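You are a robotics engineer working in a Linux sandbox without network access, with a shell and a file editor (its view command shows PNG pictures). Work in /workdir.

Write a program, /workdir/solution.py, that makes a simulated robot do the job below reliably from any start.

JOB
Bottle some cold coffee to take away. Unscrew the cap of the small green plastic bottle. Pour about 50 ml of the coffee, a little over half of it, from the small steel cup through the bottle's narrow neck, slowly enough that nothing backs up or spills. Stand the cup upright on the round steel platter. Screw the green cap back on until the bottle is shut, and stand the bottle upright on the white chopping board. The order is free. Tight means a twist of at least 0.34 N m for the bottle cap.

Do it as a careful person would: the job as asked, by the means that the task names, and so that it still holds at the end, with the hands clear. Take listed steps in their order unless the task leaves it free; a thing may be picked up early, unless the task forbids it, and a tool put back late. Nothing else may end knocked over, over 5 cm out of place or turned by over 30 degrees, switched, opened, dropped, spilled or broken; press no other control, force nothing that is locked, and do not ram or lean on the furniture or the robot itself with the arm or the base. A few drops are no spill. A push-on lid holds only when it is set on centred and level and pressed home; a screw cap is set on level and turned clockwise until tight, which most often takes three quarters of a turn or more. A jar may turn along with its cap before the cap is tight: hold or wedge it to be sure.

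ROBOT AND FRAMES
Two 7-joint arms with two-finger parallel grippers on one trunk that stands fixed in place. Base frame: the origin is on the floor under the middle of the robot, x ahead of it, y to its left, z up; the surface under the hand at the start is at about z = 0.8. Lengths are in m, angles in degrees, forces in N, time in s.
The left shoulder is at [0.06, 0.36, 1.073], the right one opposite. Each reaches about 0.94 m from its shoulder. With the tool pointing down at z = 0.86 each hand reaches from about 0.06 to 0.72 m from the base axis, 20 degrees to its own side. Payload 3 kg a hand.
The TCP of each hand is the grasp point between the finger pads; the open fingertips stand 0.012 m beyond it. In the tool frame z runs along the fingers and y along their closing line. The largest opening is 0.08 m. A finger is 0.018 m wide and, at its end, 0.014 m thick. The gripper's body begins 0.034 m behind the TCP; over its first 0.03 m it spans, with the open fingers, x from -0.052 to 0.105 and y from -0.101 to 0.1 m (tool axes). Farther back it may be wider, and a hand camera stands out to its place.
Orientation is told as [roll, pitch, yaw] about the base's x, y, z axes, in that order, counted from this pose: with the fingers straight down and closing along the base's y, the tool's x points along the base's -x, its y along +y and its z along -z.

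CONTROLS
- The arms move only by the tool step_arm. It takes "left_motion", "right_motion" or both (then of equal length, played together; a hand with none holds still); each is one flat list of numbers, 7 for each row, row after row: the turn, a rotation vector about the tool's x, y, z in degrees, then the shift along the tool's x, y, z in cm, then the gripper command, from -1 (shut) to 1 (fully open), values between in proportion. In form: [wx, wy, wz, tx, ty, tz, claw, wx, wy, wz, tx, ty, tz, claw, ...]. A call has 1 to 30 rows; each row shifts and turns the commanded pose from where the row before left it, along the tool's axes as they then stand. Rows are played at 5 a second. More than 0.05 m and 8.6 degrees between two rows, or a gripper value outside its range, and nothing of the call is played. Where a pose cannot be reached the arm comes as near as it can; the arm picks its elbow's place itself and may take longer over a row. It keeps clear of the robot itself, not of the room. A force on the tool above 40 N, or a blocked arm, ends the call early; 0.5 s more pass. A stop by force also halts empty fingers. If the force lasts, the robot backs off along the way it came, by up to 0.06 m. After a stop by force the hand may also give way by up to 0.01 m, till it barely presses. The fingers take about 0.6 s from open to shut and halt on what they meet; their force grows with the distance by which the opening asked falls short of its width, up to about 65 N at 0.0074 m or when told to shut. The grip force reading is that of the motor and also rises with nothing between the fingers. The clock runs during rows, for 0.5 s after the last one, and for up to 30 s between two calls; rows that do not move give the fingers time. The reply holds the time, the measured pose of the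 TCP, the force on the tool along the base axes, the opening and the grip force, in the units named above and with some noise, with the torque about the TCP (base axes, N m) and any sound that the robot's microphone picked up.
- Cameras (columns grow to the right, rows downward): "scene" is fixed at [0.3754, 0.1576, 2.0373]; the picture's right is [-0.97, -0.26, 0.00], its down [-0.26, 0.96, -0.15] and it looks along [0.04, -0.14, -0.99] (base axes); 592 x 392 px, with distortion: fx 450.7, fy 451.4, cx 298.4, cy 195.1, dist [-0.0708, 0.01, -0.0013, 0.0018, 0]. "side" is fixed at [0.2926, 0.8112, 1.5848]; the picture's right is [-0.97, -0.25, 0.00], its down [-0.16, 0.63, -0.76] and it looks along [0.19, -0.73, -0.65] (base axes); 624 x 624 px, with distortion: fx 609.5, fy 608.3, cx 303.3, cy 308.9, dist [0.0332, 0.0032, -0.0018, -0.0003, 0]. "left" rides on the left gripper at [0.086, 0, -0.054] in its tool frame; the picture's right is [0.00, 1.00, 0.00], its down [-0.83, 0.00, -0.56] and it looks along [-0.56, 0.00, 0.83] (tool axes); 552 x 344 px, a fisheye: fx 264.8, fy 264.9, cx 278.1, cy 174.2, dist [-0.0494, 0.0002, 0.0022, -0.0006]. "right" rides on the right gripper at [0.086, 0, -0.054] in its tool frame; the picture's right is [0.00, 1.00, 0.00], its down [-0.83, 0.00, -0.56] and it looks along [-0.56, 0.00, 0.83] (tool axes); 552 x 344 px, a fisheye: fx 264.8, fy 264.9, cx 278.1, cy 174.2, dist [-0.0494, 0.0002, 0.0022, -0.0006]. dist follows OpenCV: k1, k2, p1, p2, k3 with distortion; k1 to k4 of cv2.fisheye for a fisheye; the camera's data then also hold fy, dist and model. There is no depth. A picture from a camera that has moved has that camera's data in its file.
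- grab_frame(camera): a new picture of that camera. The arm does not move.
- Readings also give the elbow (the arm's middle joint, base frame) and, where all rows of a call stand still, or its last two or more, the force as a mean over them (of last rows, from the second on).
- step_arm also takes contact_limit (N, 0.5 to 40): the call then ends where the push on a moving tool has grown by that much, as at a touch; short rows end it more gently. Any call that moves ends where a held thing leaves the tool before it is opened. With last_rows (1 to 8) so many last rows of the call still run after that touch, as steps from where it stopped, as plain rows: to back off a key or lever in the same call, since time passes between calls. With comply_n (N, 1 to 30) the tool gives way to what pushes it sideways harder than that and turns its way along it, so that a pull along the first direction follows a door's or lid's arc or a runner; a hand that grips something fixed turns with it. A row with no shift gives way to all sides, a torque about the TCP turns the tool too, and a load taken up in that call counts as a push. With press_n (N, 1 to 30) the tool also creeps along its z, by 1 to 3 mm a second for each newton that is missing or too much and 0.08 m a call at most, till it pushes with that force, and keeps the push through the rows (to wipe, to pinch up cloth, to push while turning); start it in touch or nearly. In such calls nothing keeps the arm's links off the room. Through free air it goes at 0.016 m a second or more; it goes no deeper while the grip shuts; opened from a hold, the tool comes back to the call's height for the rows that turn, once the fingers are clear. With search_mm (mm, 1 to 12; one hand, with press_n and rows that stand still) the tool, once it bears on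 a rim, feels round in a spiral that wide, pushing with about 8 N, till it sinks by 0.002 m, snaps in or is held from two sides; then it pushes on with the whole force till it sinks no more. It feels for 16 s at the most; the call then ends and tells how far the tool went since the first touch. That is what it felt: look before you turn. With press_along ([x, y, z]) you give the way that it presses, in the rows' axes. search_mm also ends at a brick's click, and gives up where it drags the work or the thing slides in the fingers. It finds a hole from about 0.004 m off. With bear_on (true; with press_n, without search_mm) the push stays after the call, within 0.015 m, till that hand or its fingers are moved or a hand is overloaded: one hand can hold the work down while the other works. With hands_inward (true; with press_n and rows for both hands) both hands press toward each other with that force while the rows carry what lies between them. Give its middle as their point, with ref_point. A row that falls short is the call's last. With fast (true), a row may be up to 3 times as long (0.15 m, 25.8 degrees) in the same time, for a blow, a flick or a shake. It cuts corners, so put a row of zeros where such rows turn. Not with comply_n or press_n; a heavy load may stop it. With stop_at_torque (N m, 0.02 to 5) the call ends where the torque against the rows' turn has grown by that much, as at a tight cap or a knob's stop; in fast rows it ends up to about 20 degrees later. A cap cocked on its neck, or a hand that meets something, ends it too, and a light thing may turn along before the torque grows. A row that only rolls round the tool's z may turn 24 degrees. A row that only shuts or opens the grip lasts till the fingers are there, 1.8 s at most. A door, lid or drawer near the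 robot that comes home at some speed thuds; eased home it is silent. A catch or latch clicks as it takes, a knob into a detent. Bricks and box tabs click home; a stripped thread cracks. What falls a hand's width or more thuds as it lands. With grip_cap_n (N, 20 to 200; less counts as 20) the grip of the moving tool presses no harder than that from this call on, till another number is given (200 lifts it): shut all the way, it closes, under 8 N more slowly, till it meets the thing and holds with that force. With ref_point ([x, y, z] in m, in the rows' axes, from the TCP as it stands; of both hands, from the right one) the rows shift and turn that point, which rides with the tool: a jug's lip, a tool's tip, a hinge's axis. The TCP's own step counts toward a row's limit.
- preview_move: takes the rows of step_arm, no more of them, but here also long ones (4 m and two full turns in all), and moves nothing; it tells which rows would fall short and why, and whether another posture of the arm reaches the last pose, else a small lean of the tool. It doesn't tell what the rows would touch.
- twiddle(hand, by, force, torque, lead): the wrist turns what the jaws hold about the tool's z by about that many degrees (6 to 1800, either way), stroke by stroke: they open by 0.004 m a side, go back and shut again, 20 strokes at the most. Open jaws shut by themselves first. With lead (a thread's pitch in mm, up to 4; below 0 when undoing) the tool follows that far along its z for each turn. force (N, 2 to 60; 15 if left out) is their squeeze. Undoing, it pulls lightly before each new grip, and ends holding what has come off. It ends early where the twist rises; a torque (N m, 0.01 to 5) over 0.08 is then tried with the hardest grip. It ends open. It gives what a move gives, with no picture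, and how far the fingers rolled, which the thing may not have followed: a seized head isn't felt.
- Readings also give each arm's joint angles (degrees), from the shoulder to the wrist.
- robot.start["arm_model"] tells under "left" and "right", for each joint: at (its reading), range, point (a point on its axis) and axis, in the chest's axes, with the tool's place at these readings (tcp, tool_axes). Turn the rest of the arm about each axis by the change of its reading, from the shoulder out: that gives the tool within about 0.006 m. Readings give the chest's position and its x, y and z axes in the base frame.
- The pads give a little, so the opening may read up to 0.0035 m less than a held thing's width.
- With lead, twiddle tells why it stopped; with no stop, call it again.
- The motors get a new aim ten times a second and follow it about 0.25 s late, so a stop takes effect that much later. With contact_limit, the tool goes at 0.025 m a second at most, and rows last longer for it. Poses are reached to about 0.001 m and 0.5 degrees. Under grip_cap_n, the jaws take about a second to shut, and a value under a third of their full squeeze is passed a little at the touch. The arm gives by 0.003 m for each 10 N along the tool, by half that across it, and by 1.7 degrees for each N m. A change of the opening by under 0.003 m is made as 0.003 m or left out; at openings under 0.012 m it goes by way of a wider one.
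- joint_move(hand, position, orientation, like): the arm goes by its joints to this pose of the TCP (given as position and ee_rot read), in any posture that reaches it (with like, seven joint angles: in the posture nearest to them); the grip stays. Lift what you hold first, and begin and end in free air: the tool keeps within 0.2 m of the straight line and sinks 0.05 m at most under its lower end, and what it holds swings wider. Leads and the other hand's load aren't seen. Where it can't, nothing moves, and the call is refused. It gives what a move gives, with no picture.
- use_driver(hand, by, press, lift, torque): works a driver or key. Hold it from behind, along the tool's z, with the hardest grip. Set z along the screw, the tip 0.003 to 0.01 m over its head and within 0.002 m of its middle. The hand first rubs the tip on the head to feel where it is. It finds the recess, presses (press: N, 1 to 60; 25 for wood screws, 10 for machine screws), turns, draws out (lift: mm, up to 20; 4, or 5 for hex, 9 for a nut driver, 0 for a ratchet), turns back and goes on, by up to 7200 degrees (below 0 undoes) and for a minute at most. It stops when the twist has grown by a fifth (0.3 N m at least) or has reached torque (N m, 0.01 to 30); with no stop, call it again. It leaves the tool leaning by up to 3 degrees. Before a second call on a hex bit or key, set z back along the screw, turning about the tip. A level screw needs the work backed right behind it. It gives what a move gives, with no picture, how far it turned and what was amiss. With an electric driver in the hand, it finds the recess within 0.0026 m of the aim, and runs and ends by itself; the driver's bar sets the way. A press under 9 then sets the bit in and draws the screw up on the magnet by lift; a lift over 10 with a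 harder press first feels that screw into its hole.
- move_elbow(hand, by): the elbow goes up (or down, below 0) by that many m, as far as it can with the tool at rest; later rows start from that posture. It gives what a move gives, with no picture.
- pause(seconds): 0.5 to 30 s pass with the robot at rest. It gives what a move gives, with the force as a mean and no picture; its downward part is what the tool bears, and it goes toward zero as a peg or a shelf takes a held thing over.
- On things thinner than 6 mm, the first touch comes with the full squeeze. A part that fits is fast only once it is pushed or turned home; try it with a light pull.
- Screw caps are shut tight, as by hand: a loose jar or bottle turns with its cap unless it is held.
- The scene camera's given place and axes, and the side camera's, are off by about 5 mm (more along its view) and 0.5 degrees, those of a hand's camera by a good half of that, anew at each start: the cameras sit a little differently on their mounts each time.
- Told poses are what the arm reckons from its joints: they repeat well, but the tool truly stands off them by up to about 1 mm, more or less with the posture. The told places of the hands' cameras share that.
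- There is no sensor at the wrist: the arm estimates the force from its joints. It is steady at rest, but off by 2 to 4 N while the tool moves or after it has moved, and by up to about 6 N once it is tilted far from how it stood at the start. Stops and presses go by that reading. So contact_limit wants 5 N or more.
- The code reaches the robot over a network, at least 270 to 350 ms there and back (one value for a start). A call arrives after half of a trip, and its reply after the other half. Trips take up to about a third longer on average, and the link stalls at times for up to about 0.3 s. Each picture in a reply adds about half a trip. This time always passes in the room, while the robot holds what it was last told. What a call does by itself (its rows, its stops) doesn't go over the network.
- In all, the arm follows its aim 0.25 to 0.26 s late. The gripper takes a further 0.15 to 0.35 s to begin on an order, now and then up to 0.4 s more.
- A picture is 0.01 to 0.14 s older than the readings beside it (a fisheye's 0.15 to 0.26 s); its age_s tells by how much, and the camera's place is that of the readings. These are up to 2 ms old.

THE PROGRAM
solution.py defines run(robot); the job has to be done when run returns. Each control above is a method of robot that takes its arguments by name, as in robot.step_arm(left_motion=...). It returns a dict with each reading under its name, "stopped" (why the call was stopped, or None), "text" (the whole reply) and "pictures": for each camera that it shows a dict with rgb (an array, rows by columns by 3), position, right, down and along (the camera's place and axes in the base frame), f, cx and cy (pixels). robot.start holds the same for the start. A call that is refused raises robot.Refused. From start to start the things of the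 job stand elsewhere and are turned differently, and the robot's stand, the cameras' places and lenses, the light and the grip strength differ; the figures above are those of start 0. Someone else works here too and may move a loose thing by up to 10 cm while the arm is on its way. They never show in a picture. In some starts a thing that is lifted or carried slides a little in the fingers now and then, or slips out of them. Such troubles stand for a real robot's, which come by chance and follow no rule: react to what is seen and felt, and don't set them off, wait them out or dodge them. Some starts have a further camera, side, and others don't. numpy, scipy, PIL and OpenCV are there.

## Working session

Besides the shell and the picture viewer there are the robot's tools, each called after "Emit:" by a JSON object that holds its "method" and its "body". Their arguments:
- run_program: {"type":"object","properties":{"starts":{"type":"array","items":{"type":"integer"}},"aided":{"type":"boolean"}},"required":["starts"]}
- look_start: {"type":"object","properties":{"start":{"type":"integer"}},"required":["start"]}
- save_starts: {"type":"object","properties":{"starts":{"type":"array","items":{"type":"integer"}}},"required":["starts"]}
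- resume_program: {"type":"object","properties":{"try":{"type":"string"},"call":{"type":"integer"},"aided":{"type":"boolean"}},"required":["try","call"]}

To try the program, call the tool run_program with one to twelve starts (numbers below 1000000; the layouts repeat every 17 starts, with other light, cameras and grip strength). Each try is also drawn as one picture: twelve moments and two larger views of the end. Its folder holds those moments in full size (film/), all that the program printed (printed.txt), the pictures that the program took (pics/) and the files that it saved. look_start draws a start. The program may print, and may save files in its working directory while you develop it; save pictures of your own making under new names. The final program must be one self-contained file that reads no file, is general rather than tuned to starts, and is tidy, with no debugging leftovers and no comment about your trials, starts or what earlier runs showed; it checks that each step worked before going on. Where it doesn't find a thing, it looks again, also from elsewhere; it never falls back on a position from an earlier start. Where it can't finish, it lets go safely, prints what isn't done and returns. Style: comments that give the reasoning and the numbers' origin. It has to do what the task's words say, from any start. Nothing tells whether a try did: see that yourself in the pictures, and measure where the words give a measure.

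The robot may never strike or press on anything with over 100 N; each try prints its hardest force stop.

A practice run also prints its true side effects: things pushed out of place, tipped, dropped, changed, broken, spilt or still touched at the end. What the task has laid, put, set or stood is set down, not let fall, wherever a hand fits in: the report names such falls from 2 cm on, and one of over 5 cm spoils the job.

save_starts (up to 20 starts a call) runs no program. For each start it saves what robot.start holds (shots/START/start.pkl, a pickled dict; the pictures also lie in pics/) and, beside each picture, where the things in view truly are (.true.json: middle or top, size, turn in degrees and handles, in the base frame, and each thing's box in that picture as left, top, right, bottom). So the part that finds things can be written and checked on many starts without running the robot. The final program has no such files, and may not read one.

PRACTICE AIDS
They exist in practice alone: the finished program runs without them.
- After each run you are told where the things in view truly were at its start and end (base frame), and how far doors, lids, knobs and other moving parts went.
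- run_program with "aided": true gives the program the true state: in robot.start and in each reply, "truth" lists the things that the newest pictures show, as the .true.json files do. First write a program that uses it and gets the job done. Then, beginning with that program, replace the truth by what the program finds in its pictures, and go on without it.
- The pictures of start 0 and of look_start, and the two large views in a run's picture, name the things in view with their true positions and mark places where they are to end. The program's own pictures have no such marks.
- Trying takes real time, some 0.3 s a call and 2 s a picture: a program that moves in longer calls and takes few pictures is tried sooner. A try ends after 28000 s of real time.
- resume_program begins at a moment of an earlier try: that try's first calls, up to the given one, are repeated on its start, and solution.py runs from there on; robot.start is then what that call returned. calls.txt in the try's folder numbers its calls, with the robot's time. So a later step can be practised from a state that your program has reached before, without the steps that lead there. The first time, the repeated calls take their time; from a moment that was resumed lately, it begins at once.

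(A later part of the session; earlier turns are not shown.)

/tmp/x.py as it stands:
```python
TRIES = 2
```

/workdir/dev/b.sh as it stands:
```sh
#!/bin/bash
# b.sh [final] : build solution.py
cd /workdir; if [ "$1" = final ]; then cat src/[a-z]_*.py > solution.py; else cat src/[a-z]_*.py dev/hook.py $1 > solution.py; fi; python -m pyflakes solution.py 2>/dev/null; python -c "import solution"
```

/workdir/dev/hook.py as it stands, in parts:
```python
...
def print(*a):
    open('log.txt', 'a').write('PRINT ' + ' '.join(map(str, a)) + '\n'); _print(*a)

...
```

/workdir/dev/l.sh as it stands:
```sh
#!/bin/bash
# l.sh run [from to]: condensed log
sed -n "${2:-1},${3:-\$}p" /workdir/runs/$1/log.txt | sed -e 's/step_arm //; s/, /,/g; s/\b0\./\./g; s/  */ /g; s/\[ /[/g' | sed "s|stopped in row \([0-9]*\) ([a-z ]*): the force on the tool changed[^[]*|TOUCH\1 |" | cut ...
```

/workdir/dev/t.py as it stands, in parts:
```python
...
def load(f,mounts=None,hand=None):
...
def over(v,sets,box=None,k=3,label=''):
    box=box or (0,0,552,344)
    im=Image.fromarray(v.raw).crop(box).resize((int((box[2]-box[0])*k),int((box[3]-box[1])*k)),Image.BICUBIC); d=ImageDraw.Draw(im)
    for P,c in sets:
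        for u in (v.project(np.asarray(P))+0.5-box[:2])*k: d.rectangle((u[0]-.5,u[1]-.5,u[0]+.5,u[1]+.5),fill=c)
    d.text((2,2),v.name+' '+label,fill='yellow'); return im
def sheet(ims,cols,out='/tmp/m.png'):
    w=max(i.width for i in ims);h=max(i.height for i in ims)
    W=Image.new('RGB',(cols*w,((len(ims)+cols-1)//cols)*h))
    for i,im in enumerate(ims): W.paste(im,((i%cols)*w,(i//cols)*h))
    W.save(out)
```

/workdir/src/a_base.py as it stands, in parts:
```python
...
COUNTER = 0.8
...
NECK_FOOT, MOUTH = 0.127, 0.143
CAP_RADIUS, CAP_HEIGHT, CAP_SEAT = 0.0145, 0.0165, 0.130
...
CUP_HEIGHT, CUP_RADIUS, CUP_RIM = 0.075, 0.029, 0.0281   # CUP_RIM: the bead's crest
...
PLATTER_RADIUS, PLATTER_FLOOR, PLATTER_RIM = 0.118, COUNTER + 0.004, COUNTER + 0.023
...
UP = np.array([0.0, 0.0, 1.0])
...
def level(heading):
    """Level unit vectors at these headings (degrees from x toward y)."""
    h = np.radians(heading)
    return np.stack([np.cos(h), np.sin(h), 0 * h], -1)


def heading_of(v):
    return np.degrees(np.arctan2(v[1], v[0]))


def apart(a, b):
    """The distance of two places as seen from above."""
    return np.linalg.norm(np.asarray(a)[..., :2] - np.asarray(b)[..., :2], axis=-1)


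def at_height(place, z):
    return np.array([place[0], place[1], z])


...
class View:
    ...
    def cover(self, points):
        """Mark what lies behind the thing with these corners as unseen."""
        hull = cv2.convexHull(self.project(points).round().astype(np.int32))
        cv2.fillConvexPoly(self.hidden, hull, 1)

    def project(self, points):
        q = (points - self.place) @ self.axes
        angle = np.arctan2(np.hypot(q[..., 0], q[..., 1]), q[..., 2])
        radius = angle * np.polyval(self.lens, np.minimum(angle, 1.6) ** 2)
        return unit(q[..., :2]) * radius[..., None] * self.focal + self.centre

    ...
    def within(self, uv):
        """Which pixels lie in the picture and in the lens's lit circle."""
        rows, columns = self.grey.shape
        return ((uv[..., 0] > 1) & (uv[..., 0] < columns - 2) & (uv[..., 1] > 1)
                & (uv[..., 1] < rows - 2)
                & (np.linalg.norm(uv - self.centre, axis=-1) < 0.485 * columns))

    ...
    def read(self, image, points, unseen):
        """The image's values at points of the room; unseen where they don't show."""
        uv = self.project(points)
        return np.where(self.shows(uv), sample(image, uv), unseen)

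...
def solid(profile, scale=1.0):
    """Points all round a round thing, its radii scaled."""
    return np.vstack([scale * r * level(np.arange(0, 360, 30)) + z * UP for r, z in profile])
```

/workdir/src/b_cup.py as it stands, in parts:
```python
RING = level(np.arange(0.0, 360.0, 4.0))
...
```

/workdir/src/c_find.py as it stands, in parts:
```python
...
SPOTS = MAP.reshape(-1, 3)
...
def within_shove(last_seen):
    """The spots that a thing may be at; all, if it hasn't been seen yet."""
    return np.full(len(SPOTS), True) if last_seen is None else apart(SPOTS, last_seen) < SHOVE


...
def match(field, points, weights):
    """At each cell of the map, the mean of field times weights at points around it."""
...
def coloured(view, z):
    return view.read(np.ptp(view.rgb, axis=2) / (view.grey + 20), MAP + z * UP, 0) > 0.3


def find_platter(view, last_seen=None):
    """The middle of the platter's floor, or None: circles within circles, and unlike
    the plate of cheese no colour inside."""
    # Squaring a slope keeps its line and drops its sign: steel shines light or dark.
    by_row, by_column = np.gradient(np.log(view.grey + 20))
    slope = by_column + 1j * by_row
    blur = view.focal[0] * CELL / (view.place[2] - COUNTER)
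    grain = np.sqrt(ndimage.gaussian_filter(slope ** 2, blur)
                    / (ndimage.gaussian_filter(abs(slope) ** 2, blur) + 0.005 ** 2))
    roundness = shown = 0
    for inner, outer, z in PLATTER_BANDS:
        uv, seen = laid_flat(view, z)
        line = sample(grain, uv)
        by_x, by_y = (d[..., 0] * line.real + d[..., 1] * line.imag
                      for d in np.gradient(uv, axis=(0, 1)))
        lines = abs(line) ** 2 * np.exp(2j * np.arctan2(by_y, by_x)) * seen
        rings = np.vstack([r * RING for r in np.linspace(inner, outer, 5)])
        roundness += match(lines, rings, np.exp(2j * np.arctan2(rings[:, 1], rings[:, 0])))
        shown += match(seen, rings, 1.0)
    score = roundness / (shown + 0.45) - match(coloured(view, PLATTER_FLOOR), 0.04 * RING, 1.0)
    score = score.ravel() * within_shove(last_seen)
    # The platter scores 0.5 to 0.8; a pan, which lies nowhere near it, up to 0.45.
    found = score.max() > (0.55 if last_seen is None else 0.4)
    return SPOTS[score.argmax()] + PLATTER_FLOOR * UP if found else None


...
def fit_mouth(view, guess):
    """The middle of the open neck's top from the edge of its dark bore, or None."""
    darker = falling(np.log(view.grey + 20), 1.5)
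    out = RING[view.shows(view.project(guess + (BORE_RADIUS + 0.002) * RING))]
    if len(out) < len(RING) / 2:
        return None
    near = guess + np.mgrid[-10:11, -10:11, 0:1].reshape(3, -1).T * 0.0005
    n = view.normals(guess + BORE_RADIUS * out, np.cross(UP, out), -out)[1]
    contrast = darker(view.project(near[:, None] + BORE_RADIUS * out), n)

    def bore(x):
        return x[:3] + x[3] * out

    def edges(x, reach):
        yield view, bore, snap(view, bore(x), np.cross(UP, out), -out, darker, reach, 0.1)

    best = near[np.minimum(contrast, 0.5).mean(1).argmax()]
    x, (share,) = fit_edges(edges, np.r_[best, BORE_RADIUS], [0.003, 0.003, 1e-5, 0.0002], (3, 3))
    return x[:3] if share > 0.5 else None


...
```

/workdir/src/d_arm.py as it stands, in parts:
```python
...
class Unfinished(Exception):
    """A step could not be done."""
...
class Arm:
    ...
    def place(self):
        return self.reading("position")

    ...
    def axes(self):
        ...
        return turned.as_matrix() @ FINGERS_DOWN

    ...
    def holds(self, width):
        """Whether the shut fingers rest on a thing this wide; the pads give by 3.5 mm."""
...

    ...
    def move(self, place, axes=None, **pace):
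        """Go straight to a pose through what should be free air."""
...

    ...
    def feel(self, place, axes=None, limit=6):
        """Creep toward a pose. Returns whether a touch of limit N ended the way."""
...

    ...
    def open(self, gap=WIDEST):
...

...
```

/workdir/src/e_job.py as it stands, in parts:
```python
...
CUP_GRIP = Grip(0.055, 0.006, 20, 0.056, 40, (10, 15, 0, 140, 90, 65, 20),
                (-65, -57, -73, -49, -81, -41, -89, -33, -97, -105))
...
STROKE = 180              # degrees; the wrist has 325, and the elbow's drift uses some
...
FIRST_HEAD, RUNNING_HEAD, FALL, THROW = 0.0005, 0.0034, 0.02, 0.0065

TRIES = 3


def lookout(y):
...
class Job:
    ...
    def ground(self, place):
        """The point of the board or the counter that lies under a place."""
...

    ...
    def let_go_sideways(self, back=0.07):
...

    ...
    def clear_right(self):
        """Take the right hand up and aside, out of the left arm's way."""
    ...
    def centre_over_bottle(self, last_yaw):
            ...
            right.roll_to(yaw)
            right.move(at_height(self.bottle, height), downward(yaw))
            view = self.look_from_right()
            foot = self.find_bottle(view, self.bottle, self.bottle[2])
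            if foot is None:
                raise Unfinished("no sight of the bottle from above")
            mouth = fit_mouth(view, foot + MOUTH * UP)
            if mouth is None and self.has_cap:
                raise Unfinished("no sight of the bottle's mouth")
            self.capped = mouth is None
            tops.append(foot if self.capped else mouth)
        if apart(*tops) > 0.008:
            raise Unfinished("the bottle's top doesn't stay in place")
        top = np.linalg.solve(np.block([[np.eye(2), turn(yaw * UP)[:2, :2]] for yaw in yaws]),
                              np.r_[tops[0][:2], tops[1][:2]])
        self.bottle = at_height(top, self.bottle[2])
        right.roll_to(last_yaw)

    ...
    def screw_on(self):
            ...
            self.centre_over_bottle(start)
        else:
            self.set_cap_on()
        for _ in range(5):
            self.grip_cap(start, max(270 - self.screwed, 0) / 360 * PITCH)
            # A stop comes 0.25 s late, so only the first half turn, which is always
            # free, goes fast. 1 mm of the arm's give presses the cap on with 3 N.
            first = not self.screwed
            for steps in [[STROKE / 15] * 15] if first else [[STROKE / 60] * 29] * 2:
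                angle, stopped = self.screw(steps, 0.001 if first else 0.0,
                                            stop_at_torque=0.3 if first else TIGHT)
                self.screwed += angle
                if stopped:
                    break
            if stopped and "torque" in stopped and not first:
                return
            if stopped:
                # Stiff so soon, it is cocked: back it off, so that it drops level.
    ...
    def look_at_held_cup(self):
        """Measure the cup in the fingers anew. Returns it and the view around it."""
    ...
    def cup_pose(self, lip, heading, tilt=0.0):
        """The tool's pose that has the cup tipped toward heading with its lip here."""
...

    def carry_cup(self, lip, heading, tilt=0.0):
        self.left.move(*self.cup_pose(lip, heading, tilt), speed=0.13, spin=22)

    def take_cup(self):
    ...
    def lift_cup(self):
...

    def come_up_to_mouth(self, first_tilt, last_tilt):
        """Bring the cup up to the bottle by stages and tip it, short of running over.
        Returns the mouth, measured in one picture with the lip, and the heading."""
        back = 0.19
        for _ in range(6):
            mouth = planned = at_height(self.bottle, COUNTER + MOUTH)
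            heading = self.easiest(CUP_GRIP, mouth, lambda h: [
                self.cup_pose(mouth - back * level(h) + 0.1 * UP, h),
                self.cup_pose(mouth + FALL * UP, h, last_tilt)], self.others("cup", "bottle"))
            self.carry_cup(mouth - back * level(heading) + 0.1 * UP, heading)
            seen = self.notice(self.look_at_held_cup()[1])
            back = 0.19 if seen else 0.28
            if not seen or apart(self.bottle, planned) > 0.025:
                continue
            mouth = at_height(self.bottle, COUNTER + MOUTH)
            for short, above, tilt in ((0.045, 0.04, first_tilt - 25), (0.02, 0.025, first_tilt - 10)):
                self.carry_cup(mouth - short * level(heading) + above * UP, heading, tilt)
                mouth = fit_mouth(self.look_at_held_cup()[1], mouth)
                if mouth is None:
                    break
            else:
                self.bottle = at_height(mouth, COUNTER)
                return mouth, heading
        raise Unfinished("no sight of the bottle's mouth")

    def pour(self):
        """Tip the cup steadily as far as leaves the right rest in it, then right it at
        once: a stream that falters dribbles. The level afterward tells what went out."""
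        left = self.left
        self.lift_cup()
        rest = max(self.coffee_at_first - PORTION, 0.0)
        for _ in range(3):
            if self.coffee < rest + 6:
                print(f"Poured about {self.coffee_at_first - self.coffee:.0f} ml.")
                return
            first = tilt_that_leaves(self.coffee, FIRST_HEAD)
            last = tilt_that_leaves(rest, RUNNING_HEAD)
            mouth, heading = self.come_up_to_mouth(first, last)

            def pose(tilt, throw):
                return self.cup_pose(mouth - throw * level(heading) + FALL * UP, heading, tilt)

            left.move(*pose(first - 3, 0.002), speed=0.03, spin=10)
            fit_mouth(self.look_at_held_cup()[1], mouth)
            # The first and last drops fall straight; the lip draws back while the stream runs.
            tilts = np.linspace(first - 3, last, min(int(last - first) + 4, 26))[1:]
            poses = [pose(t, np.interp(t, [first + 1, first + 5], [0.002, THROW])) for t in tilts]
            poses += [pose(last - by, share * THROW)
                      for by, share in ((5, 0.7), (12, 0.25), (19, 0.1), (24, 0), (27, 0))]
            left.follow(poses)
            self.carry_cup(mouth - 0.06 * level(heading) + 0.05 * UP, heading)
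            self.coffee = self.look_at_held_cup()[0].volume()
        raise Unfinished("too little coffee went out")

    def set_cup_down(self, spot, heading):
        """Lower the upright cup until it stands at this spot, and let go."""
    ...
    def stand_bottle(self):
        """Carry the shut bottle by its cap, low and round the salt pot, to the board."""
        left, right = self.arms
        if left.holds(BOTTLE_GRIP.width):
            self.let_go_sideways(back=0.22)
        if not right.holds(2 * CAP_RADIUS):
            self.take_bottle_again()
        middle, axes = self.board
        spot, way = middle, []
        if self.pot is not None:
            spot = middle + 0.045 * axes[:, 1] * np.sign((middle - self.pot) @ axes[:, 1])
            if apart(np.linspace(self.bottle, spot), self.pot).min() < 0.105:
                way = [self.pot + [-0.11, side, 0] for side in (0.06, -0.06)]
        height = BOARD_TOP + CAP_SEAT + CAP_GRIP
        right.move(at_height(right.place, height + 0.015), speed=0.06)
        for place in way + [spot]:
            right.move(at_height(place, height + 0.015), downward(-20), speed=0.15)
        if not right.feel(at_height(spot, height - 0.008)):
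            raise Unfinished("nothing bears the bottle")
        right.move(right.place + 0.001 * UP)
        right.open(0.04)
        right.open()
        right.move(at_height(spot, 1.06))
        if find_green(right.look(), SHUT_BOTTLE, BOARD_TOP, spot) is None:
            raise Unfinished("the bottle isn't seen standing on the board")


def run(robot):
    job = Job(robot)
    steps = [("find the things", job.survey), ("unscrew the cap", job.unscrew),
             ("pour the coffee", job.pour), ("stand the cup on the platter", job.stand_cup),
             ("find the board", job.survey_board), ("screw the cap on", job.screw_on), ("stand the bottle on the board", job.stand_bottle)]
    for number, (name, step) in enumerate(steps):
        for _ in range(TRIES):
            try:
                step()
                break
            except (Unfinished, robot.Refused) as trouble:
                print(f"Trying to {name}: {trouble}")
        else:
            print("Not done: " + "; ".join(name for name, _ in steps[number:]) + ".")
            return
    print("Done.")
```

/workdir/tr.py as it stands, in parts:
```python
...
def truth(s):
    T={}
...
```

Emit:
{"method": "run_program", "body": {"starts": [21,27], "aided": true}}

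```text
start 21: the program ran to its end; ended at 274 s after 153 calls; force stops 0; side effects: none; picture: runs/029_start21/film.png
truly, at the start (base frame, m): lime juice bottle middle [0.312, 0.01, 0.871], turned -164.0 degrees; steel cup middle [0.347, 0.272, 0.838], turned 12.0 degrees; platter top [0.32, 0.624, 0.804], turned -87.0 degrees; white chopping board top [0.363, -0.45, 0.814], turned 180.0 degrees; left press lid middle [0.717, -0.234, 1.051], turned to 17.5 degrees (shut 0.0, open 42.0); slice of bread middle [0.617, -0.287, 1.004]; slice of bread middle [0.619, -0.286, 0.991]; slice of bread middle [0.619, -0.287, 0.979]; sandwich press plug middle [0.932, -0.01, 1.16], turned -90.0 degrees; slice of bread middle [0.619, -0.287, 0.966]; tomato ketchup bottle flip lid middle [0.85, 0.15, 1.0], turned to -0.0 degrees (shut 0.0, open 150.0); left press dial middle [0.511, -0.25, 0.864], turned to 0.0 degrees (shut 0.0, open 240.0); sandwich press cord middle [0.91, -0.024, 0.949]; drip tray middle [0.528, -0.354, 0.915], turned 180.0 degrees; bottle cap middle [0.312, 0.01, 0.938], turned -164.0 degrees; spice jar middle [0.8, 0.25, 1.5], turned -98.0 degrees
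truly, at the end (base frame, m): lime juice bottle middle [0.36, -0.442, 0.885], turned 45.0 degrees; steel cup middle [0.321, 0.624, 0.842], turned 84.0 degrees; platter top [0.32, 0.624, 0.804], turned -87.0 degrees; white chopping board top [0.363, -0.45, 0.814], turned 180.0 degrees; bottle cap middle [0.36, -0.442, 0.952], turned 151.0 degrees; salt pot cap middle [0.399, -0.616, 0.965], turned 180.0 degrees; drip tray middle [0.528, -0.354, 0.915], turned 180.0 degrees; salt pot middle [0.399, -0.616, 0.887], turned 180.0 degrees; chopping board middle [0.363, -0.488, 0.807], turned 180.0 degrees; right press dial middle [0.51, -0.515, 0.864], turned to 0.0 degrees (shut 0.0, open 240.0); slice of bread middle [0.617, -0.287, 1.004]; slice of bread middle [0.619, -0.286, 0.991]; left press dial middle [0.511, -0.25, 0.864], turned to 0.0 degrees (shut 0.0, open 240.0); slice of bread middle [0.619, -0.287, 0.979]; slice of bread middle [0.619, -0.287, 0.966]; right press lid middle [0.72, -0.478, 1.058], turned to 20.5 degrees (shut 0.0, open 42.0)
truly, parts that move: left press lid turns from 0 (shut) to 42 (open) degrees: 17.5 at the start, 17.5 to 17.5 on the way, 17.5 at the end; tomato ketchup bottle flip lid turns from 0 (shut) to 150 (open) degrees: -0 at the start, -0 to -0 on the way, -0 at the end; left press dial turns from 0 (shut) to 240 (open) degrees: 0 at the start, 0 to 0 on the way, 0 at the end; right press lid turns from 0 (shut) to 42 (open) degrees: 20.5 at the start, 20.5 to 20.5 on the way, 20.5 at the end; right press dial turns from 0 (shut) to 240 (open) degrees: 0 at the start, 0 to 0 on the way, 0 at the end; right counter drawer slides from 0 (shut) to 380 (open) mm: 0 at the start, 0 to 0 on the way, 0 at the end; left counter drawer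 slides from 0 (shut) to 380 (open) mm: 0 at the start, 0 to 0 on the way, 0 at the end
Poured about 51 ml.
Trying to stand the bottle on the board: the left arm fell short
Done.

start 27: the program ran to its end; ended at 180 s after 102 calls; force stops 0; side effects: lime bottle/cap is still touched; pick cup is still touched; picture: runs/029_start27/film.png
truly, at the start (base frame, m): lime juice bottle middle [0.547, -0.088, 0.871], turned -176.0 degrees; steel cup middle [0.471, 0.122, 0.838], turned -25.0 degrees; platter top [0.44, 0.303, 0.804], turned 7.0 degrees; white chopping board top [0.486, -0.419, 0.814], turned 179.0 degrees; slice of bread middle [0.717, -0.387, 1.004]; bottle cap middle [0.547, -0.088, 0.938], turned -176.0 degrees; slice of bread middle [0.719, -0.386, 0.991]; left press lid middle [0.817, -0.334, 1.051], turned to 17.5 degrees (shut 0.0, open 42.0); slice of bread middle [0.719, -0.387, 0.979]; slice of bread middle [0.719, -0.387, 0.966]; left press dial middle [0.61, -0.35, 0.864], turned to 0.0 degrees (shut 0.0, open 240.0); drip tray middle [0.628, -0.454, 0.915], turned 180.0 degrees; lid middle [0.95, 0.3, 1.067], turned -85.0 degrees; tomato ketchup bottle flip lid middle [0.95, 0.05, 1.0], turned to -0.0 degrees (shut 0.0, open 150.0); salt pot cap middle [0.52, -0.586, 0.965], turned 179.0 degrees
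truly, at the end (base frame, m): lime juice bottle middle [0.544, -0.083, 0.871], turned 180.0 degrees; steel cup middle [0.621, 0.479, 0.901], turned -7.0 degrees; platter top [0.44, 0.303, 0.804], turned 7.0 degrees; white chopping board top [0.486, -0.419, 0.814], turned 179.0 degrees; bottle cap middle [0.451, -0.416, 1.008], turned 72.0 degrees; slice of tomato middle [0.645, 0.46, 0.808], turned -140.0 degrees; slice of tomato middle [0.645, 0.53, 0.808], turned -100.0 degrees; salad tray middle [0.705, 0.485, 0.807], turned 180.0 degrees; slice of cucumber middle [0.715, 0.49, 0.807], turned -80.0 degrees; slice of tomato middle [0.645, 0.39, 0.808], turned 180.0 degrees; slice of cucumber middle [0.72, 0.435, 0.807], turned -130.0 degrees; slice of cucumber middle [0.715, 0.38, 0.807], turned 180.0 degrees; sausage middle [0.75, 0.565, 0.814]; salt pot cap middle [0.52, -0.586, 0.965], turned 179.0 degrees; sausage middle [0.75, 0.595, 0.814]; drip tray middle [0.628, -0.454, 0.915], turned 180.0 degrees
truly, parts that move: left press lid turns from 0 (shut) to 42 (open) degrees: 17.5 at the start, 17.5 to 17.5 on the way, 17.5 at the end; left press dial turns from 0 (shut) to 240 (open) degrees: 0 at the start, 0 to 0 on the way, 0 at the end; tomato ketchup bottle flip lid turns from 0 (shut) to 150 (open) degrees: -0 at the start, -0 to -0 on the way, -0 at the end; right press dial turns from 0 (shut) to 240 (open) degrees: 0 at the start, 0 to 0 on the way, 0 at the end; right press lid turns from 0 (shut) to 42 (open) degrees: 20.5 at the start, 20.5 to 20.5 on the way, 20.5 at the end; right counter drawer slides from 0 (shut) to 380 (open) mm: 0 at the start, 0 to 0 on the way, 0 at the end
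Poured about 50 ml.
Trying to stand the cup on the platter: no sight of the platter
Trying to stand the cup on the platter: no sight of the platter
Not done: stand the cup on the platter; find the board; screw the cap on; stand the bottle on the board.
```

```bash
cd /workdir; W=330 dev/l.sh 029_start21 | grep -E "reach|PRINT|mouth|Cup\(.*true tilt|torque grew"; W=260 dev/l.sh 029_start27 | sed -n '/PRINT Pour/,$p' | grep -v "held_rim\|Cup(" | head -12; cat > /tmp/a.py <<'E'
exec(open('/workdir/dev/t.py').read())
ims=[]
for r,n in (('029_start21',6),('029_start27',9)):
  k=0
  for f in sorted(glob.glob(f'runs/{r}/v*l.pkl')):
    v=load(f)
    if .05<v.gap<.059 and k<n:
        k+=1
        if k>2 or (k==2 and n==6): ims.append(over(v,[],k=.8))
sheet(ims,4)
E
python /tmp/a.py
```

```text
 fit_mouth None true [.334,-.024,.872] -172.0 0
 fit_mouth None true [.334,-.024,.872] -172.0 0
 Cup([.3466 .2729 .8757] tilt .7 87.6ml) true tilt 0
 Cup([.4398 .1675 1.043 ] tilt .7 87.7ml) true tilt 1
 Cup([.3685 .0441 .9945] tilt 22.0 84.8ml) true tilt 21
 fit_mouth [.3332 -.0181 .943 ] true [.333,-.019,.871] -175.0 0
 Cup([.3549 .0184 .9852] tilt 38.2 83.8ml) true tilt 38
 fit_mouth [.3334 -.0183 .943 ] true [.333,-.019,.871] -175.0 0
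 Cup([.3435 .0011 .9833] tilt 45.0 82.5ml) true tilt 45
 fit_mouth [.3333 -.0178 .943 ] true [.333,-.019,.871] -175.0 0
 Cup([.3763 .0589 .9928] tilt .4 36.5ml) true tilt 0
PRINT Poured about 51 ml.
 Cup([.147 .6845 .9396] tilt 2.7 37.0ml) true tilt 2
 Cup([.2226 .6587 .9191] tilt .6 37.4ml) true tilt 0
 Cup([.3202 .6246 .9101] tilt .0 37.8ml) true tilt 1
 Cup([.3198 .6241 .8795] tilt 1.8 39.7ml) true tilt 0
 fit_mouth [.3332 -.0179 .9438] true [.333,-.019,.872] -175.0 0
 fit_mouth [.3338 -.0168 .9452] true [.333,-.019,.872] -175.0 0
142 right {'stop_at_torque': .48} t 253.5 stopped in row 30 (right hand): the torque grew by the amount asked; the commanded pose is now the measured one [.3334,-.0172,.9434] [-.4,1.9,2.0] [-.38,-.24,-.01] .0281 55.2 [51 -7 0 148 0 39 -67]
144 left t 257.8 ["left hand out of reach,approached as far as the arm can: row 10 (row 10: the arm would meet the robot's body; short by .019 m and .0 degrees)"] [.1506,-.0025,.8727] [-.5,1.2,-6.1] [.11,-.64,-.21] .08 .1 [64 28 42 148 -85 103 -9]
PRINT Trying to stand the bottle on the board: the left arm fell short
PRINT Done.
PRINT Poured about 50 ml.
79 left t 146.9 [.6359,.419,.9198] [3.0,4.9,-4.1] [-.68,-.05,-.61] .0562 32.9 [-14 31 -12 112 74 86 36]
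 find_platter None true [.44,.303,.804] 7.0 None
82 left t 151.4 [.6189,.487,.9207] [2.6,4.8,-4.3] [-.38,-.08,-.5] .0562 32.3 [-17 33 -16 108 70 93 36]
 find_platter None true [.44,.303,.804] 7.0 None
85 left t 155.7 [.636,.4181,.9201] [2.8,5.7,-2.6] [-.48,.1,-.7] .0562 33.0 [-14 32 -12 111 76 89 35]
 find_platter None true [.44,.303,.804] 7.0 None
88 left t 160.0 [.6208,.4868,.9202] [2.8,5.7,-3.5] [-.42,-.21,-.59] .0562 33.1 [-19 35 -15 106 71 94 35]
 find_platter None true [.44,.303,.804] 7.0 None
PRINT Trying to stand the cup on the platter: no sight of the platter
91 left t 164.4 [.6363,.4181,.9206] [1.8,4.4,-1.7] [-.23,.1,-.58] .0562 32.5 [-14 32 -12 111 75 89 36]
 find_platter None true [.44,.303,.804] 7.0 None
```

View /tmp/m.png

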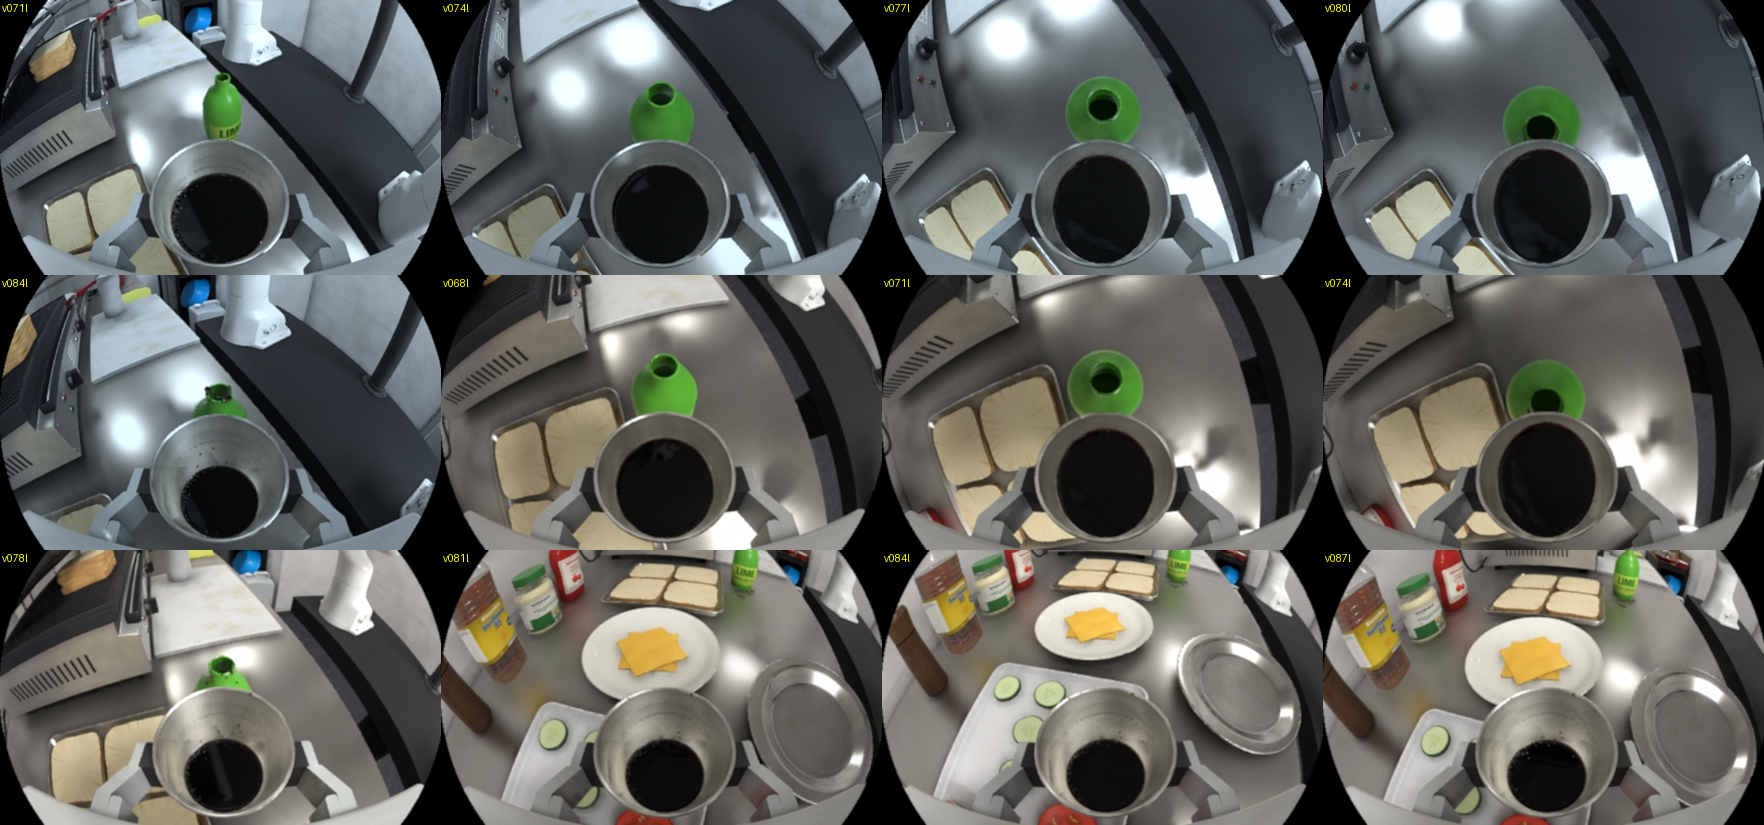

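```bash
cd /workdir; dev/l.sh 029_start27 | head -22 | grep -i "platter"; cat dev/f1.py; cat > /tmp/a.py <<'E'
exec(open('/workdir/dev/t.py').read())
ims=[]
for f in ('v005l','v010l'):
    v=load(f'runs/029_start27/{f}.pkl'); p=find_platter(v); print(p)
    ims.append(over(v,[(p+.04*RING,'red'),(p+.118*RING+.02*UP,'red')],k=1.5))
sheet(ims,2)
E
python /tmp/a.py
```

```text
 find_platter [.68 .228 .804] true [.44,.303,.804] 7.0 None
import re,sys
sys.path.insert(0,'/workdir/dev')
import t
from t import *
from tr import truth
src=open('/workdir/src/c_find.py').read()
src=re.sub(r'\n    return (.*) if (scores?)\.max\(\)',r'\n    S.append(round(float(\2.max()),2))\n    return \1 if \2.max()',src)
src=src.replace('        if share > 0.6','        S.append((round(float(filled.max()),2),round(share,2)))\n        if share > 0.6').replace('        if shares[0] >','        S.append((round(float(contrast.max()),1),*np.round(shares,2).tolist()))\n        if shares[0] >')
S=t.S=[]; exec(src,t.__dict__)
def err(p,q): 
    r=None if p is None else ((np.array(p)[:2]-q[:2])*1000).round().astype(int).tolist(); s=list(S); S.clear(); return f'{r}{s}'.replace(' ','')
if __name__=='__main__':
  for d in sorted(glob.glob('/workdir/runs/020_*')):
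    s=int(d.split('start')[1]); T=truth(s); V={n:load(f'{d}/v0{n}.pkl') for n in ('03l','08l','10r','05r')}
    for v in V.values(): T.update(v.truth)
    c=lambda n: np.array(T['platter']['top'] if n=='steel platter' else T[n]['centre'] if n in T else T['salt pot cap']['centre'] if n=='salt pot' else T['white chopping board']['top'])
    t0=time.time()
    t1=0; print(s,end=' ')
    t2=time.time()
    print('P',*[err(t.find_platter(V[n]),c('steel platter')) for n in ('03l','08l','05r')],end=' '); t3=time.time()
    print()
  print(np.diff([t0,t1,t2,t3,time.time()]))

  for n in ('003l','006l','014l','022l','019l'):
    v=load(f'/workdir/runs/021_start0/v{n}.pkl')
    if n<'01': v.cover(v.from_tool([.027,0,-.0026])+solid([(.031,0),(.031,-.075)]))
    if n=='014l': v.cover([.508,.395,.879]+solid([(.031,0),(.031,-.075)]))
    print(n,err(t.find_platter(v),np.array([.507,.396])),err(t.find_platter(v,[.507,.396]),np.array([.507,.396])))
[0.68  0.228 0.804]
[0.44  0.3   0.804]
```

View /tmp/m.png

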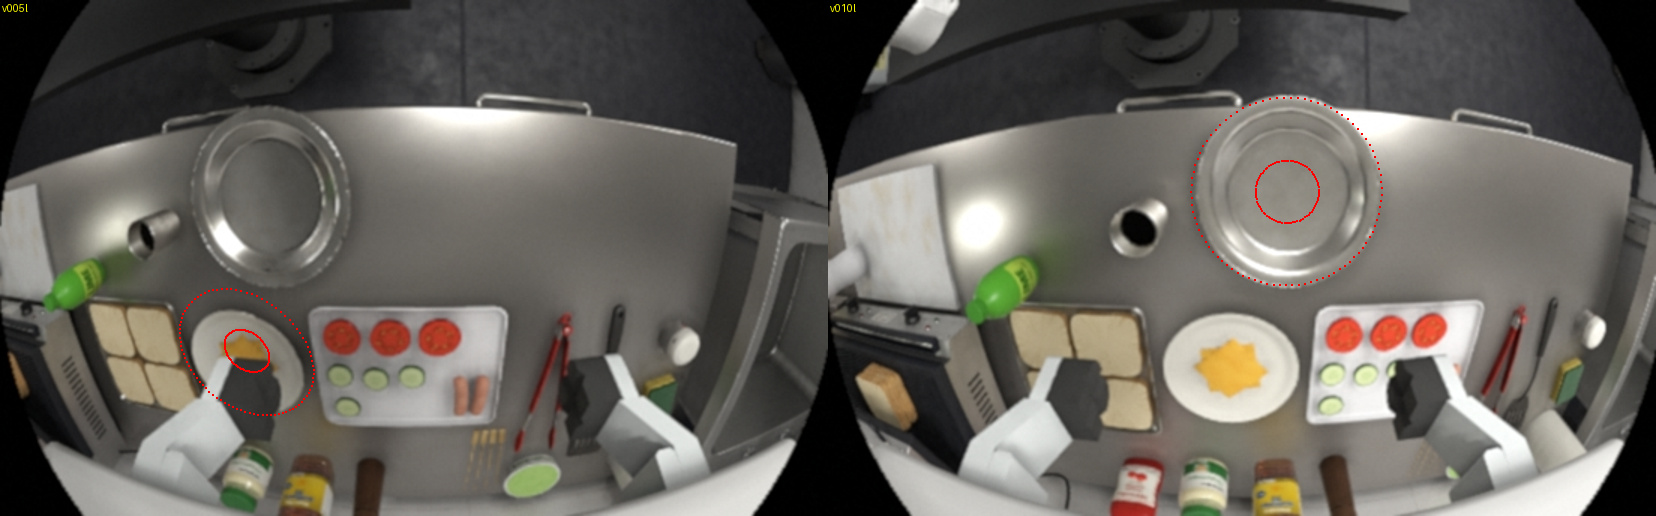

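```bash
cd /workdir; python - <<'E'
p='src/c_find.py'; s=open(p).read()
s=s.replace('''    score = roundness / (shown + 0.45) - match(coloured(view, PLATTER_FLOOR), 0.04 * RING, 1.0)
''','''    floor = np.vstack([r * RING for r in (0.015, 0.03, 0.045)])
    colour = match(coloured(view, PLATTER_FLOOR), floor, 1.0) / (match(seen, floor, 1.0) + 0.05)
    score = roundness / (shown + 0.8) - colour
''')
open(p,'w').write(s)
E
cat > dev/f1.py <<'E'
exec(open('/workdir/dev/t.py').read())
from tr import truth
src=open('/workdir/src/c_find.py').read()
exec(src.replace("    score = score.ravel() * within_shove(last_seen)\n    # The platter","    return score.ravel()\n    # The platter"))
for pat in sys.argv[1:]:
  for f in sorted(glob.glob(pat)):
    v=load(f); s=int(f.split('start')[1].split('/')[0])%17
    P=np.array(((v.truth or {}).get('platter') or truth(s)['platter'])['top']); held=.05<v.gap<.059
    if held:
        t=v.truth['steel cup']
        if t['tilt']>6: continue
        v.cover(t['centre']+solid([(.031,.0375),(.031,-.0375)]))
    if apart(v.tool_place,P)>(.3 if held else .5) or (held and apart(v.tool_place,P)<.05) or (not held and v.tool_place[2]<1.1): continue
    sc=find_platter(v); d=apart(SPOTS,P); i=(sc*(d<.04)).argmax(); j=(sc*(d>.04)).argmax()
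    print(f[5:-4].replace('start',''),'H' if held else '',f'{sc[i]:.2f} e{d[i]*1000:.0f} f{sc[j]:.2f}',end=' | ')
E
python dev/f1.py 'runs/020_*/v00[38]l.pkl' 'runs/02[579]_*/v*l.pkl'
```

```text
020_1/v003l  0.63 e4 f0.40 | 020_1/v008l  0.60 e7 f0.45 | 020_13/v003l  0.63 e5 f0.41 | 020_13/v008l  0.58 e10 f0.49 | 020_2/v003l  0.64 e4 f0.43 | 020_2/v008l  0.61 e2 f0.43 | 020_3/v003l  0.62 e4 f0.39 | 020_3/v008l  0.64 e4 f0.39 | 020_4/v003l  0.70 e0 f0.46 | 020_4/v008l  0.58 e4 f0.44 | 020_5/v003l  0.66 e0 f0.39 | 020_5/v008l  0.67 e0 f0.40 | 020_6/v003l  0.60 e2 f0.36 | 020_6/v008l  0.60 e2 f0.43 | 020_9/v003l  0.58 e2 f0.41 | 020_9/v008l  0.61 e4 f0.39 | 025_13/v005l  0.63 e4 f0.40 | 025_13/v010l  0.58 e10 f0.49 | 025_9/v005l  0.57 e2 f0.41 | 025_9/v010l  0.60 e8 f0.39 | 025_9/v060l H 0.00 e26 f0.39 | 025_9/v064l H 0.00 e16 f0.38 | 025_9/v077l H 0.00 e38 f0.39 | 025_9/v080l H 0.62 e4 f0.43 | 025_9/v086l H 0.60 e4 f0.46 | 025_9/v092l H 0.49 e11 f0.37 | 025_9/v098l H 0.61 e4 f0.43 | 025_9/v104l H 0.61 e4 f0.46 | 027_13/v005l  0.63 e6 f0.41 | 027_13/v010l  0.57 e6 f0.48 | 027_13/v086l H 0.54 e9 f0.41 | 027_13/v089l H 0.50 e10 f0.41 | 027_6/v005l  0.61 e2 f0.38 | 027_6/v010l  0.59 e2 f0.43 | 027_6/v070l H 0.00 e28 f0.39 | 027_6/v086l H 0.57 e4 f0.37 | 027_6/v089l H 0.53 e4 f0.44 | 029_21/v005l  0.70 e6 f0.47 | 029_21/v010l  0.61 e4 f0.47 | 029_21/v087l H 0.59 e4 f0.41 | 029_21/v090l H 0.55 e0 f0.43 | 029_27/v005l  0.55 e5 f0.49 | 029_27/v010l  0.62 e3 f0.41 | 029_27/v061l H 0.00 e37 f0.35 | 029_27/v065l H 0.02 e40 f0.35 | 029_27/v081l H 0.55 e1 f0.34 | 029_27/v084l H 0.57 e6 f0.44 | 029_27/v087l H 0.51 e3 f0.32 | 029_27/v090l H 0.57 e9 f0.44 | 029_27/v093l H 0.52 e1 f0.33 | 029_27/v096l H 0.57 e10 f0.44 | 029_27/v099l H 0.51 e5 f0.32 | 029_27/v102l H 0.57 e6 f0.44 | 
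```

```bash
cd /workdir; cat > dev/f1.py <<'E'
exec(open('/workdir/dev/t.py').read())
from tr import truth
src=open('/workdir/src/c_find.py').read()
src=src.replace("    score = score.ravel() * within_shove(last_seen)\n    # The platter","    return score.ravel()\n    # The platter")
D=[]
for pat in sys.argv[1:]:
  for f in sorted(glob.glob(pat)):
    v=load(f); s=int(f.split('start')[1].split('/')[0])%17
    P=np.array(((v.truth or {}).get('platter') or truth(s)['platter'])['top']); held=.05<v.gap<.059
    if held:
        t=v.truth['steel cup']
        if t['tilt']>6 or not v.within(v.project(P)): continue
        v.cover(t['centre']+solid([(.031,.0375),(.031,-.0375)]))
    if apart(v.tool_place,P)>(.3 if held else .5) or (held and apart(v.tool_place,P)<.05) or (not held and v.tool_place[2]<1.1): continue
    D.append((f,v,P,held))
def test(src,name):
    exec(src,globals()); R=[]
    for f,v,P,held in D:
        sc=find_platter(v); d=apart(SPOTS,P); i=(sc*(d<.04)).argmax(); j=(sc*(d>.06)).argmax(); R.append((held,sc[i],d[i]*1000,sc[j],d[j]))
    R=np.array(R)
    for h in (0,1):
        r=R[R[:,0]==h]; print(name,h,'true',np.sort(r[:,1])[[0,1,len(r)//2]].round(2),'err',r[:,2].mean().round(1),r[:,2].max().round(),'false',r[np.argsort(-r[:,3])[:3],3:].round(2).tolist())
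test(src,'as is')
if os.environ.get('VAR'):
  for hp in (0,3,6):
    for eps in (.005,.01,.02):
        s=src.replace("0.005 ** 2",f"{eps} ** 2")
        if hp: s=s.replace("    slope = by_column + 1j * by_row\n",f"    slope = by_column + 1j * by_row\n    slope -= ndimage.gaussian_filter(slope,{hp})\n")
        test(s,f'{hp} {eps}')
E
VAR=1 python dev/f1.py 'runs/020_*/v00[38]l.pkl' 'runs/02[579]_*/v*l.pkl'
```

```text
as is 0 true [0.55 0.57 0.61] err 4.0 10.0 false [[0.49, 0.28], [0.41, 0.46], [0.41, 0.73]]
as is 1 true [0.49 0.5  0.57] err 5.4 11.0 false [[0.36, 0.37], [0.36, 0.37], [0.34, 0.22]]
0 0.005 0 true [0.55 0.57 0.61] err 4.0 10.0 false [[0.49, 0.28], [0.41, 0.46], [0.41, 0.73]]
0 0.005 1 true [0.49 0.5  0.57] err 5.4 11.0 false [[0.36, 0.37], [0.36, 0.37], [0.34, 0.22]]
0 0.01 0 true [0.53 0.55 0.59] err 4.2 10.0 false [[0.46, 0.28], [0.41, 0.73], [0.41, 0.73]]
0 0.01 1 true [0.47 0.48 0.55] err 5.5 11.0 false [[0.36, 0.37], [0.35, 0.37], [0.33, 0.22]]
0 0.02 0 true [0.48 0.48 0.53] err 4.5 14.0 false [[0.41, 0.28], [0.4, 0.73], [0.4, 0.73]]
0 0.02 1 true [0.4  0.4  0.48] err 6.0 14.0 false [[0.34, 0.37], [0.33, 0.37], [0.33, 0.22]]
3 0.005 0 true [0.62 0.62 0.65] err 4.4 10.0 false [[0.5, 0.28], [0.42, 0.72], [0.42, 0.73]]
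3 0.005 1 true [0.51 0.52 0.6 ] err 5.4 13.0 false [[0.36, 0.37], [0.36, 0.37], [0.32, 0.06]]
3 0.01 0 true [0.59 0.59 0.62] err 4.5 14.0 false [[0.46, 0.28], [0.41, 0.73], [0.41, 0.72]]
3 0.01 1 true [0.47 0.48 0.56] err 5.5 15.0 false [[0.35, 0.37], [0.35, 0.37], [0.31, 0.22]]
3 0.02 0 true [0.48 0.5  0.54] err 5.2 14.0 false [[0.41, 0.73], [0.41, 0.72], [0.39, 0.91]]
3 0.02 1 true [0.38 0.38 0.45] err 5.5 15.0 false [[0.32, 0.37], [0.32, 0.37], [0.29, 0.22]]
6 0.005 0 true [0.6  0.6  0.64] err 4.2 10.0 false [[0.52, 0.28], [0.42, 0.74], [0.42, 0.73]]
6 0.005 1 true [0.53 0.53 0.6 ] err 5.8 13.0 false [[0.36, 0.37], [0.36, 0.37], [0.33, 0.06]]
6 0.01 0 true [0.57 0.58 0.61] err 4.3 10.0 false [[0.48, 0.28], [0.41, 0.73], [0.41, 0.72]]
6 0.01 1 true [0.5  0.5  0.57] err 5.8 13.0 false [[0.36, 0.37], [0.36, 0.37], [0.32, 0.22]]
6 0.02 0 true [0.5  0.51 0.54] err 4.7 14.0 false [[0.41, 0.28], [0.41, 0.73], [0.41, 0.72]]
6 0.02 1 true [0.41 0.41 0.48] err 6.2 15.0 false [[0.33, 0.37], [0.33, 0.37], [0.31, 0.22]]
```

```bash
cd /workdir; python - <<'E'
p='src/c_find.py'; s=open(p).read()
s=s.replace('''    slope = by_column + 1j * by_row
''','''    slope = by_column + 1j * by_row
    slope -= ndimage.gaussian_filter(slope, 3)    # glare is round too, but smooth
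''')
a=s.index("    floor = np.vstack([r * RING"); b=s.index("    return SPOTS[score.argmax()] + PLATTER_FLOOR")
s=s[:a]+'''    floor = np.vstack([r * RING for r in (0.015, 0.03, 0.045)])
    # At first sight, a hidden middle might be the cheese.
    doubt = coloured(view, PLATTER_FLOOR) | (~seen & (last_seen is None))
    score = (roundness / (shown + 0.8) - match(doubt, floor, 1.0)).ravel() * within_shove(last_seen)
    # The platter scores over 0.6, or 0.5 when half hidden; other things up to 0.42.
    found = score.max() > (0.52 if last_seen is None else 0.43)
'''+s[b:]
s=s.replace("len(out) < len(RING) / 2","len(out) < len(RING) / 3")
open(p,'w').write(s)
p='src/e_job.py'; s=open(p).read()
s=s.replace("self.let_go_sideways(back=0.22)","# As far back as the robot's body, at x = 0.17 for the TCP, lets it.\n            self.let_go_sideways(back=min(0.22, left.place[0] - 0.17))")
s=s.replace('''            for steps in [[STROKE / 15] * 15] if first else [[STROKE / 60] * 29] * 2:
''','''            for steps in [[12] * 15] if first else [[7] * 6 + [3] * 23, [3] * 23]:
''')
a=s.index("            for short, above, tilt in ((0.045"); b=s.index('''        raise Unfinished("no sight of the bottle's mouth")\n\n    def pour''')
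s=s[:a]+'''            for short, above, below, pace in POURING_STAGES:
                self.carry_cup(mouth - short * level(heading) + above * UP, heading,
                               first_tilt - below, pace)
                mouth = fit_mouth(self.look_at_held_cup()[1], mouth)
                if mouth is None:
                    break
            else:
                self.bottle = at_height(mouth, COUNTER)
                return mouth, heading
'''+s[b:]
s=s.replace('''            left.move(*pose(first - 3, 0.002), speed=0.03, spin=10)
            fit_mouth(self.look_at_held_cup()[1], mouth)
''','')
s=s.replace('''    def carry_cup(self, lip, heading, tilt=0.0):
        self.left.move(*self.cup_pose(lip, heading, tilt), speed=0.13, spin=22)
''','''    def carry_cup(self, lip, heading, tilt=0.0, pace=1.0):
        self.left.move(*self.cup_pose(lip, heading, tilt), speed=0.13 * pace, spin=22 * pace)
''')
s=s.replace('''
TRIES = 3
''','''# On the way there the lip stops this far short of the mouth and this far above it, tipped
# this many degrees less than would pour; it gets there at this share of the carrying pace.
POURING_STAGES = [(0.045, 0.04, 25, 1.0), (0.02, 0.025, 10, 1.0), (0.002, FALL, 3, 0.3)]

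TRIES = 3
''')
s=s.replace('''

def run(robot):''','''
    # ........................................................... giving up
    def free_left(self):
        left = self.left
        if self.cup_in_hand and left.holds(CUP_GRIP.width):
            heading = heading_of(left.axes[:, 2] + left.axes[:, 0])
            self.lift_cup()
            self.carry_cup(self.cup + (MOUTH + 0.1) * UP + CUP_RIM * level(heading), heading)
            self.set_cup_down(self.cup, heading)
        elif left.claw < 1:
            self.let_go_sideways()

    def free_right(self):
        right = self.right
        if self.has_cap:
            self.clear_right()
        if right.holds(2 * CAP_RADIUS):
            right.feel(self.ground(right.place))
        right.open()
        right.move(at_height(right.place, max(right.place[2], 1.06)))


def attempt(robot, name, step, tries):
    """Do a step, beginning it anew if it fails. Returns whether it was done."""
    for _ in range(tries):
        try:
            step()
            return True
        except (Unfinished, robot.Refused) as trouble:
            print(f"Trying to {name}: {trouble}")
    return False


def run(robot):''')
a=s.index("    for number, (name, step) in enumerate(steps)")
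s=s[:a]+'''    for number, (name, step) in enumerate(steps):
        if not attempt(robot, name, step, TRIES):
            attempt(robot, "free the right hand", job.free_right, 2)
            attempt(robot, "free the left hand", job.free_left, 2)
            print("Not done: " + "; ".join(name for name, _ in steps[number:]) + ".")
            return
    print("Done.")
'''
open(p,'w').write(s)
E
python dev/f1.py 'runs/020_*/v00[38]l.pkl' 'runs/02[579]_*/v*l.pkl'; dev/b.sh /tmp/x.py
```

```text
Traceback (most recent call last):
  File "/workdir/dev/f1.py", line 23, in <module>
    test(src,'as is')
    ~~~~^^^^^^^^^^^^^
  File "/workdir/dev/f1.py", line 19, in test
    sc=find_platter(v); d=apart(SPOTS,P); i=(sc*(d<.04)).argmax(); j=(sc*(d>.06)).argmax(); R.append((held,sc[i],d[i]*1000,sc[j],d[j]))
                                             ~~^^~~~~~~
ValueError: operands could not be broadcast together with shapes (3,) (76725,) 
```

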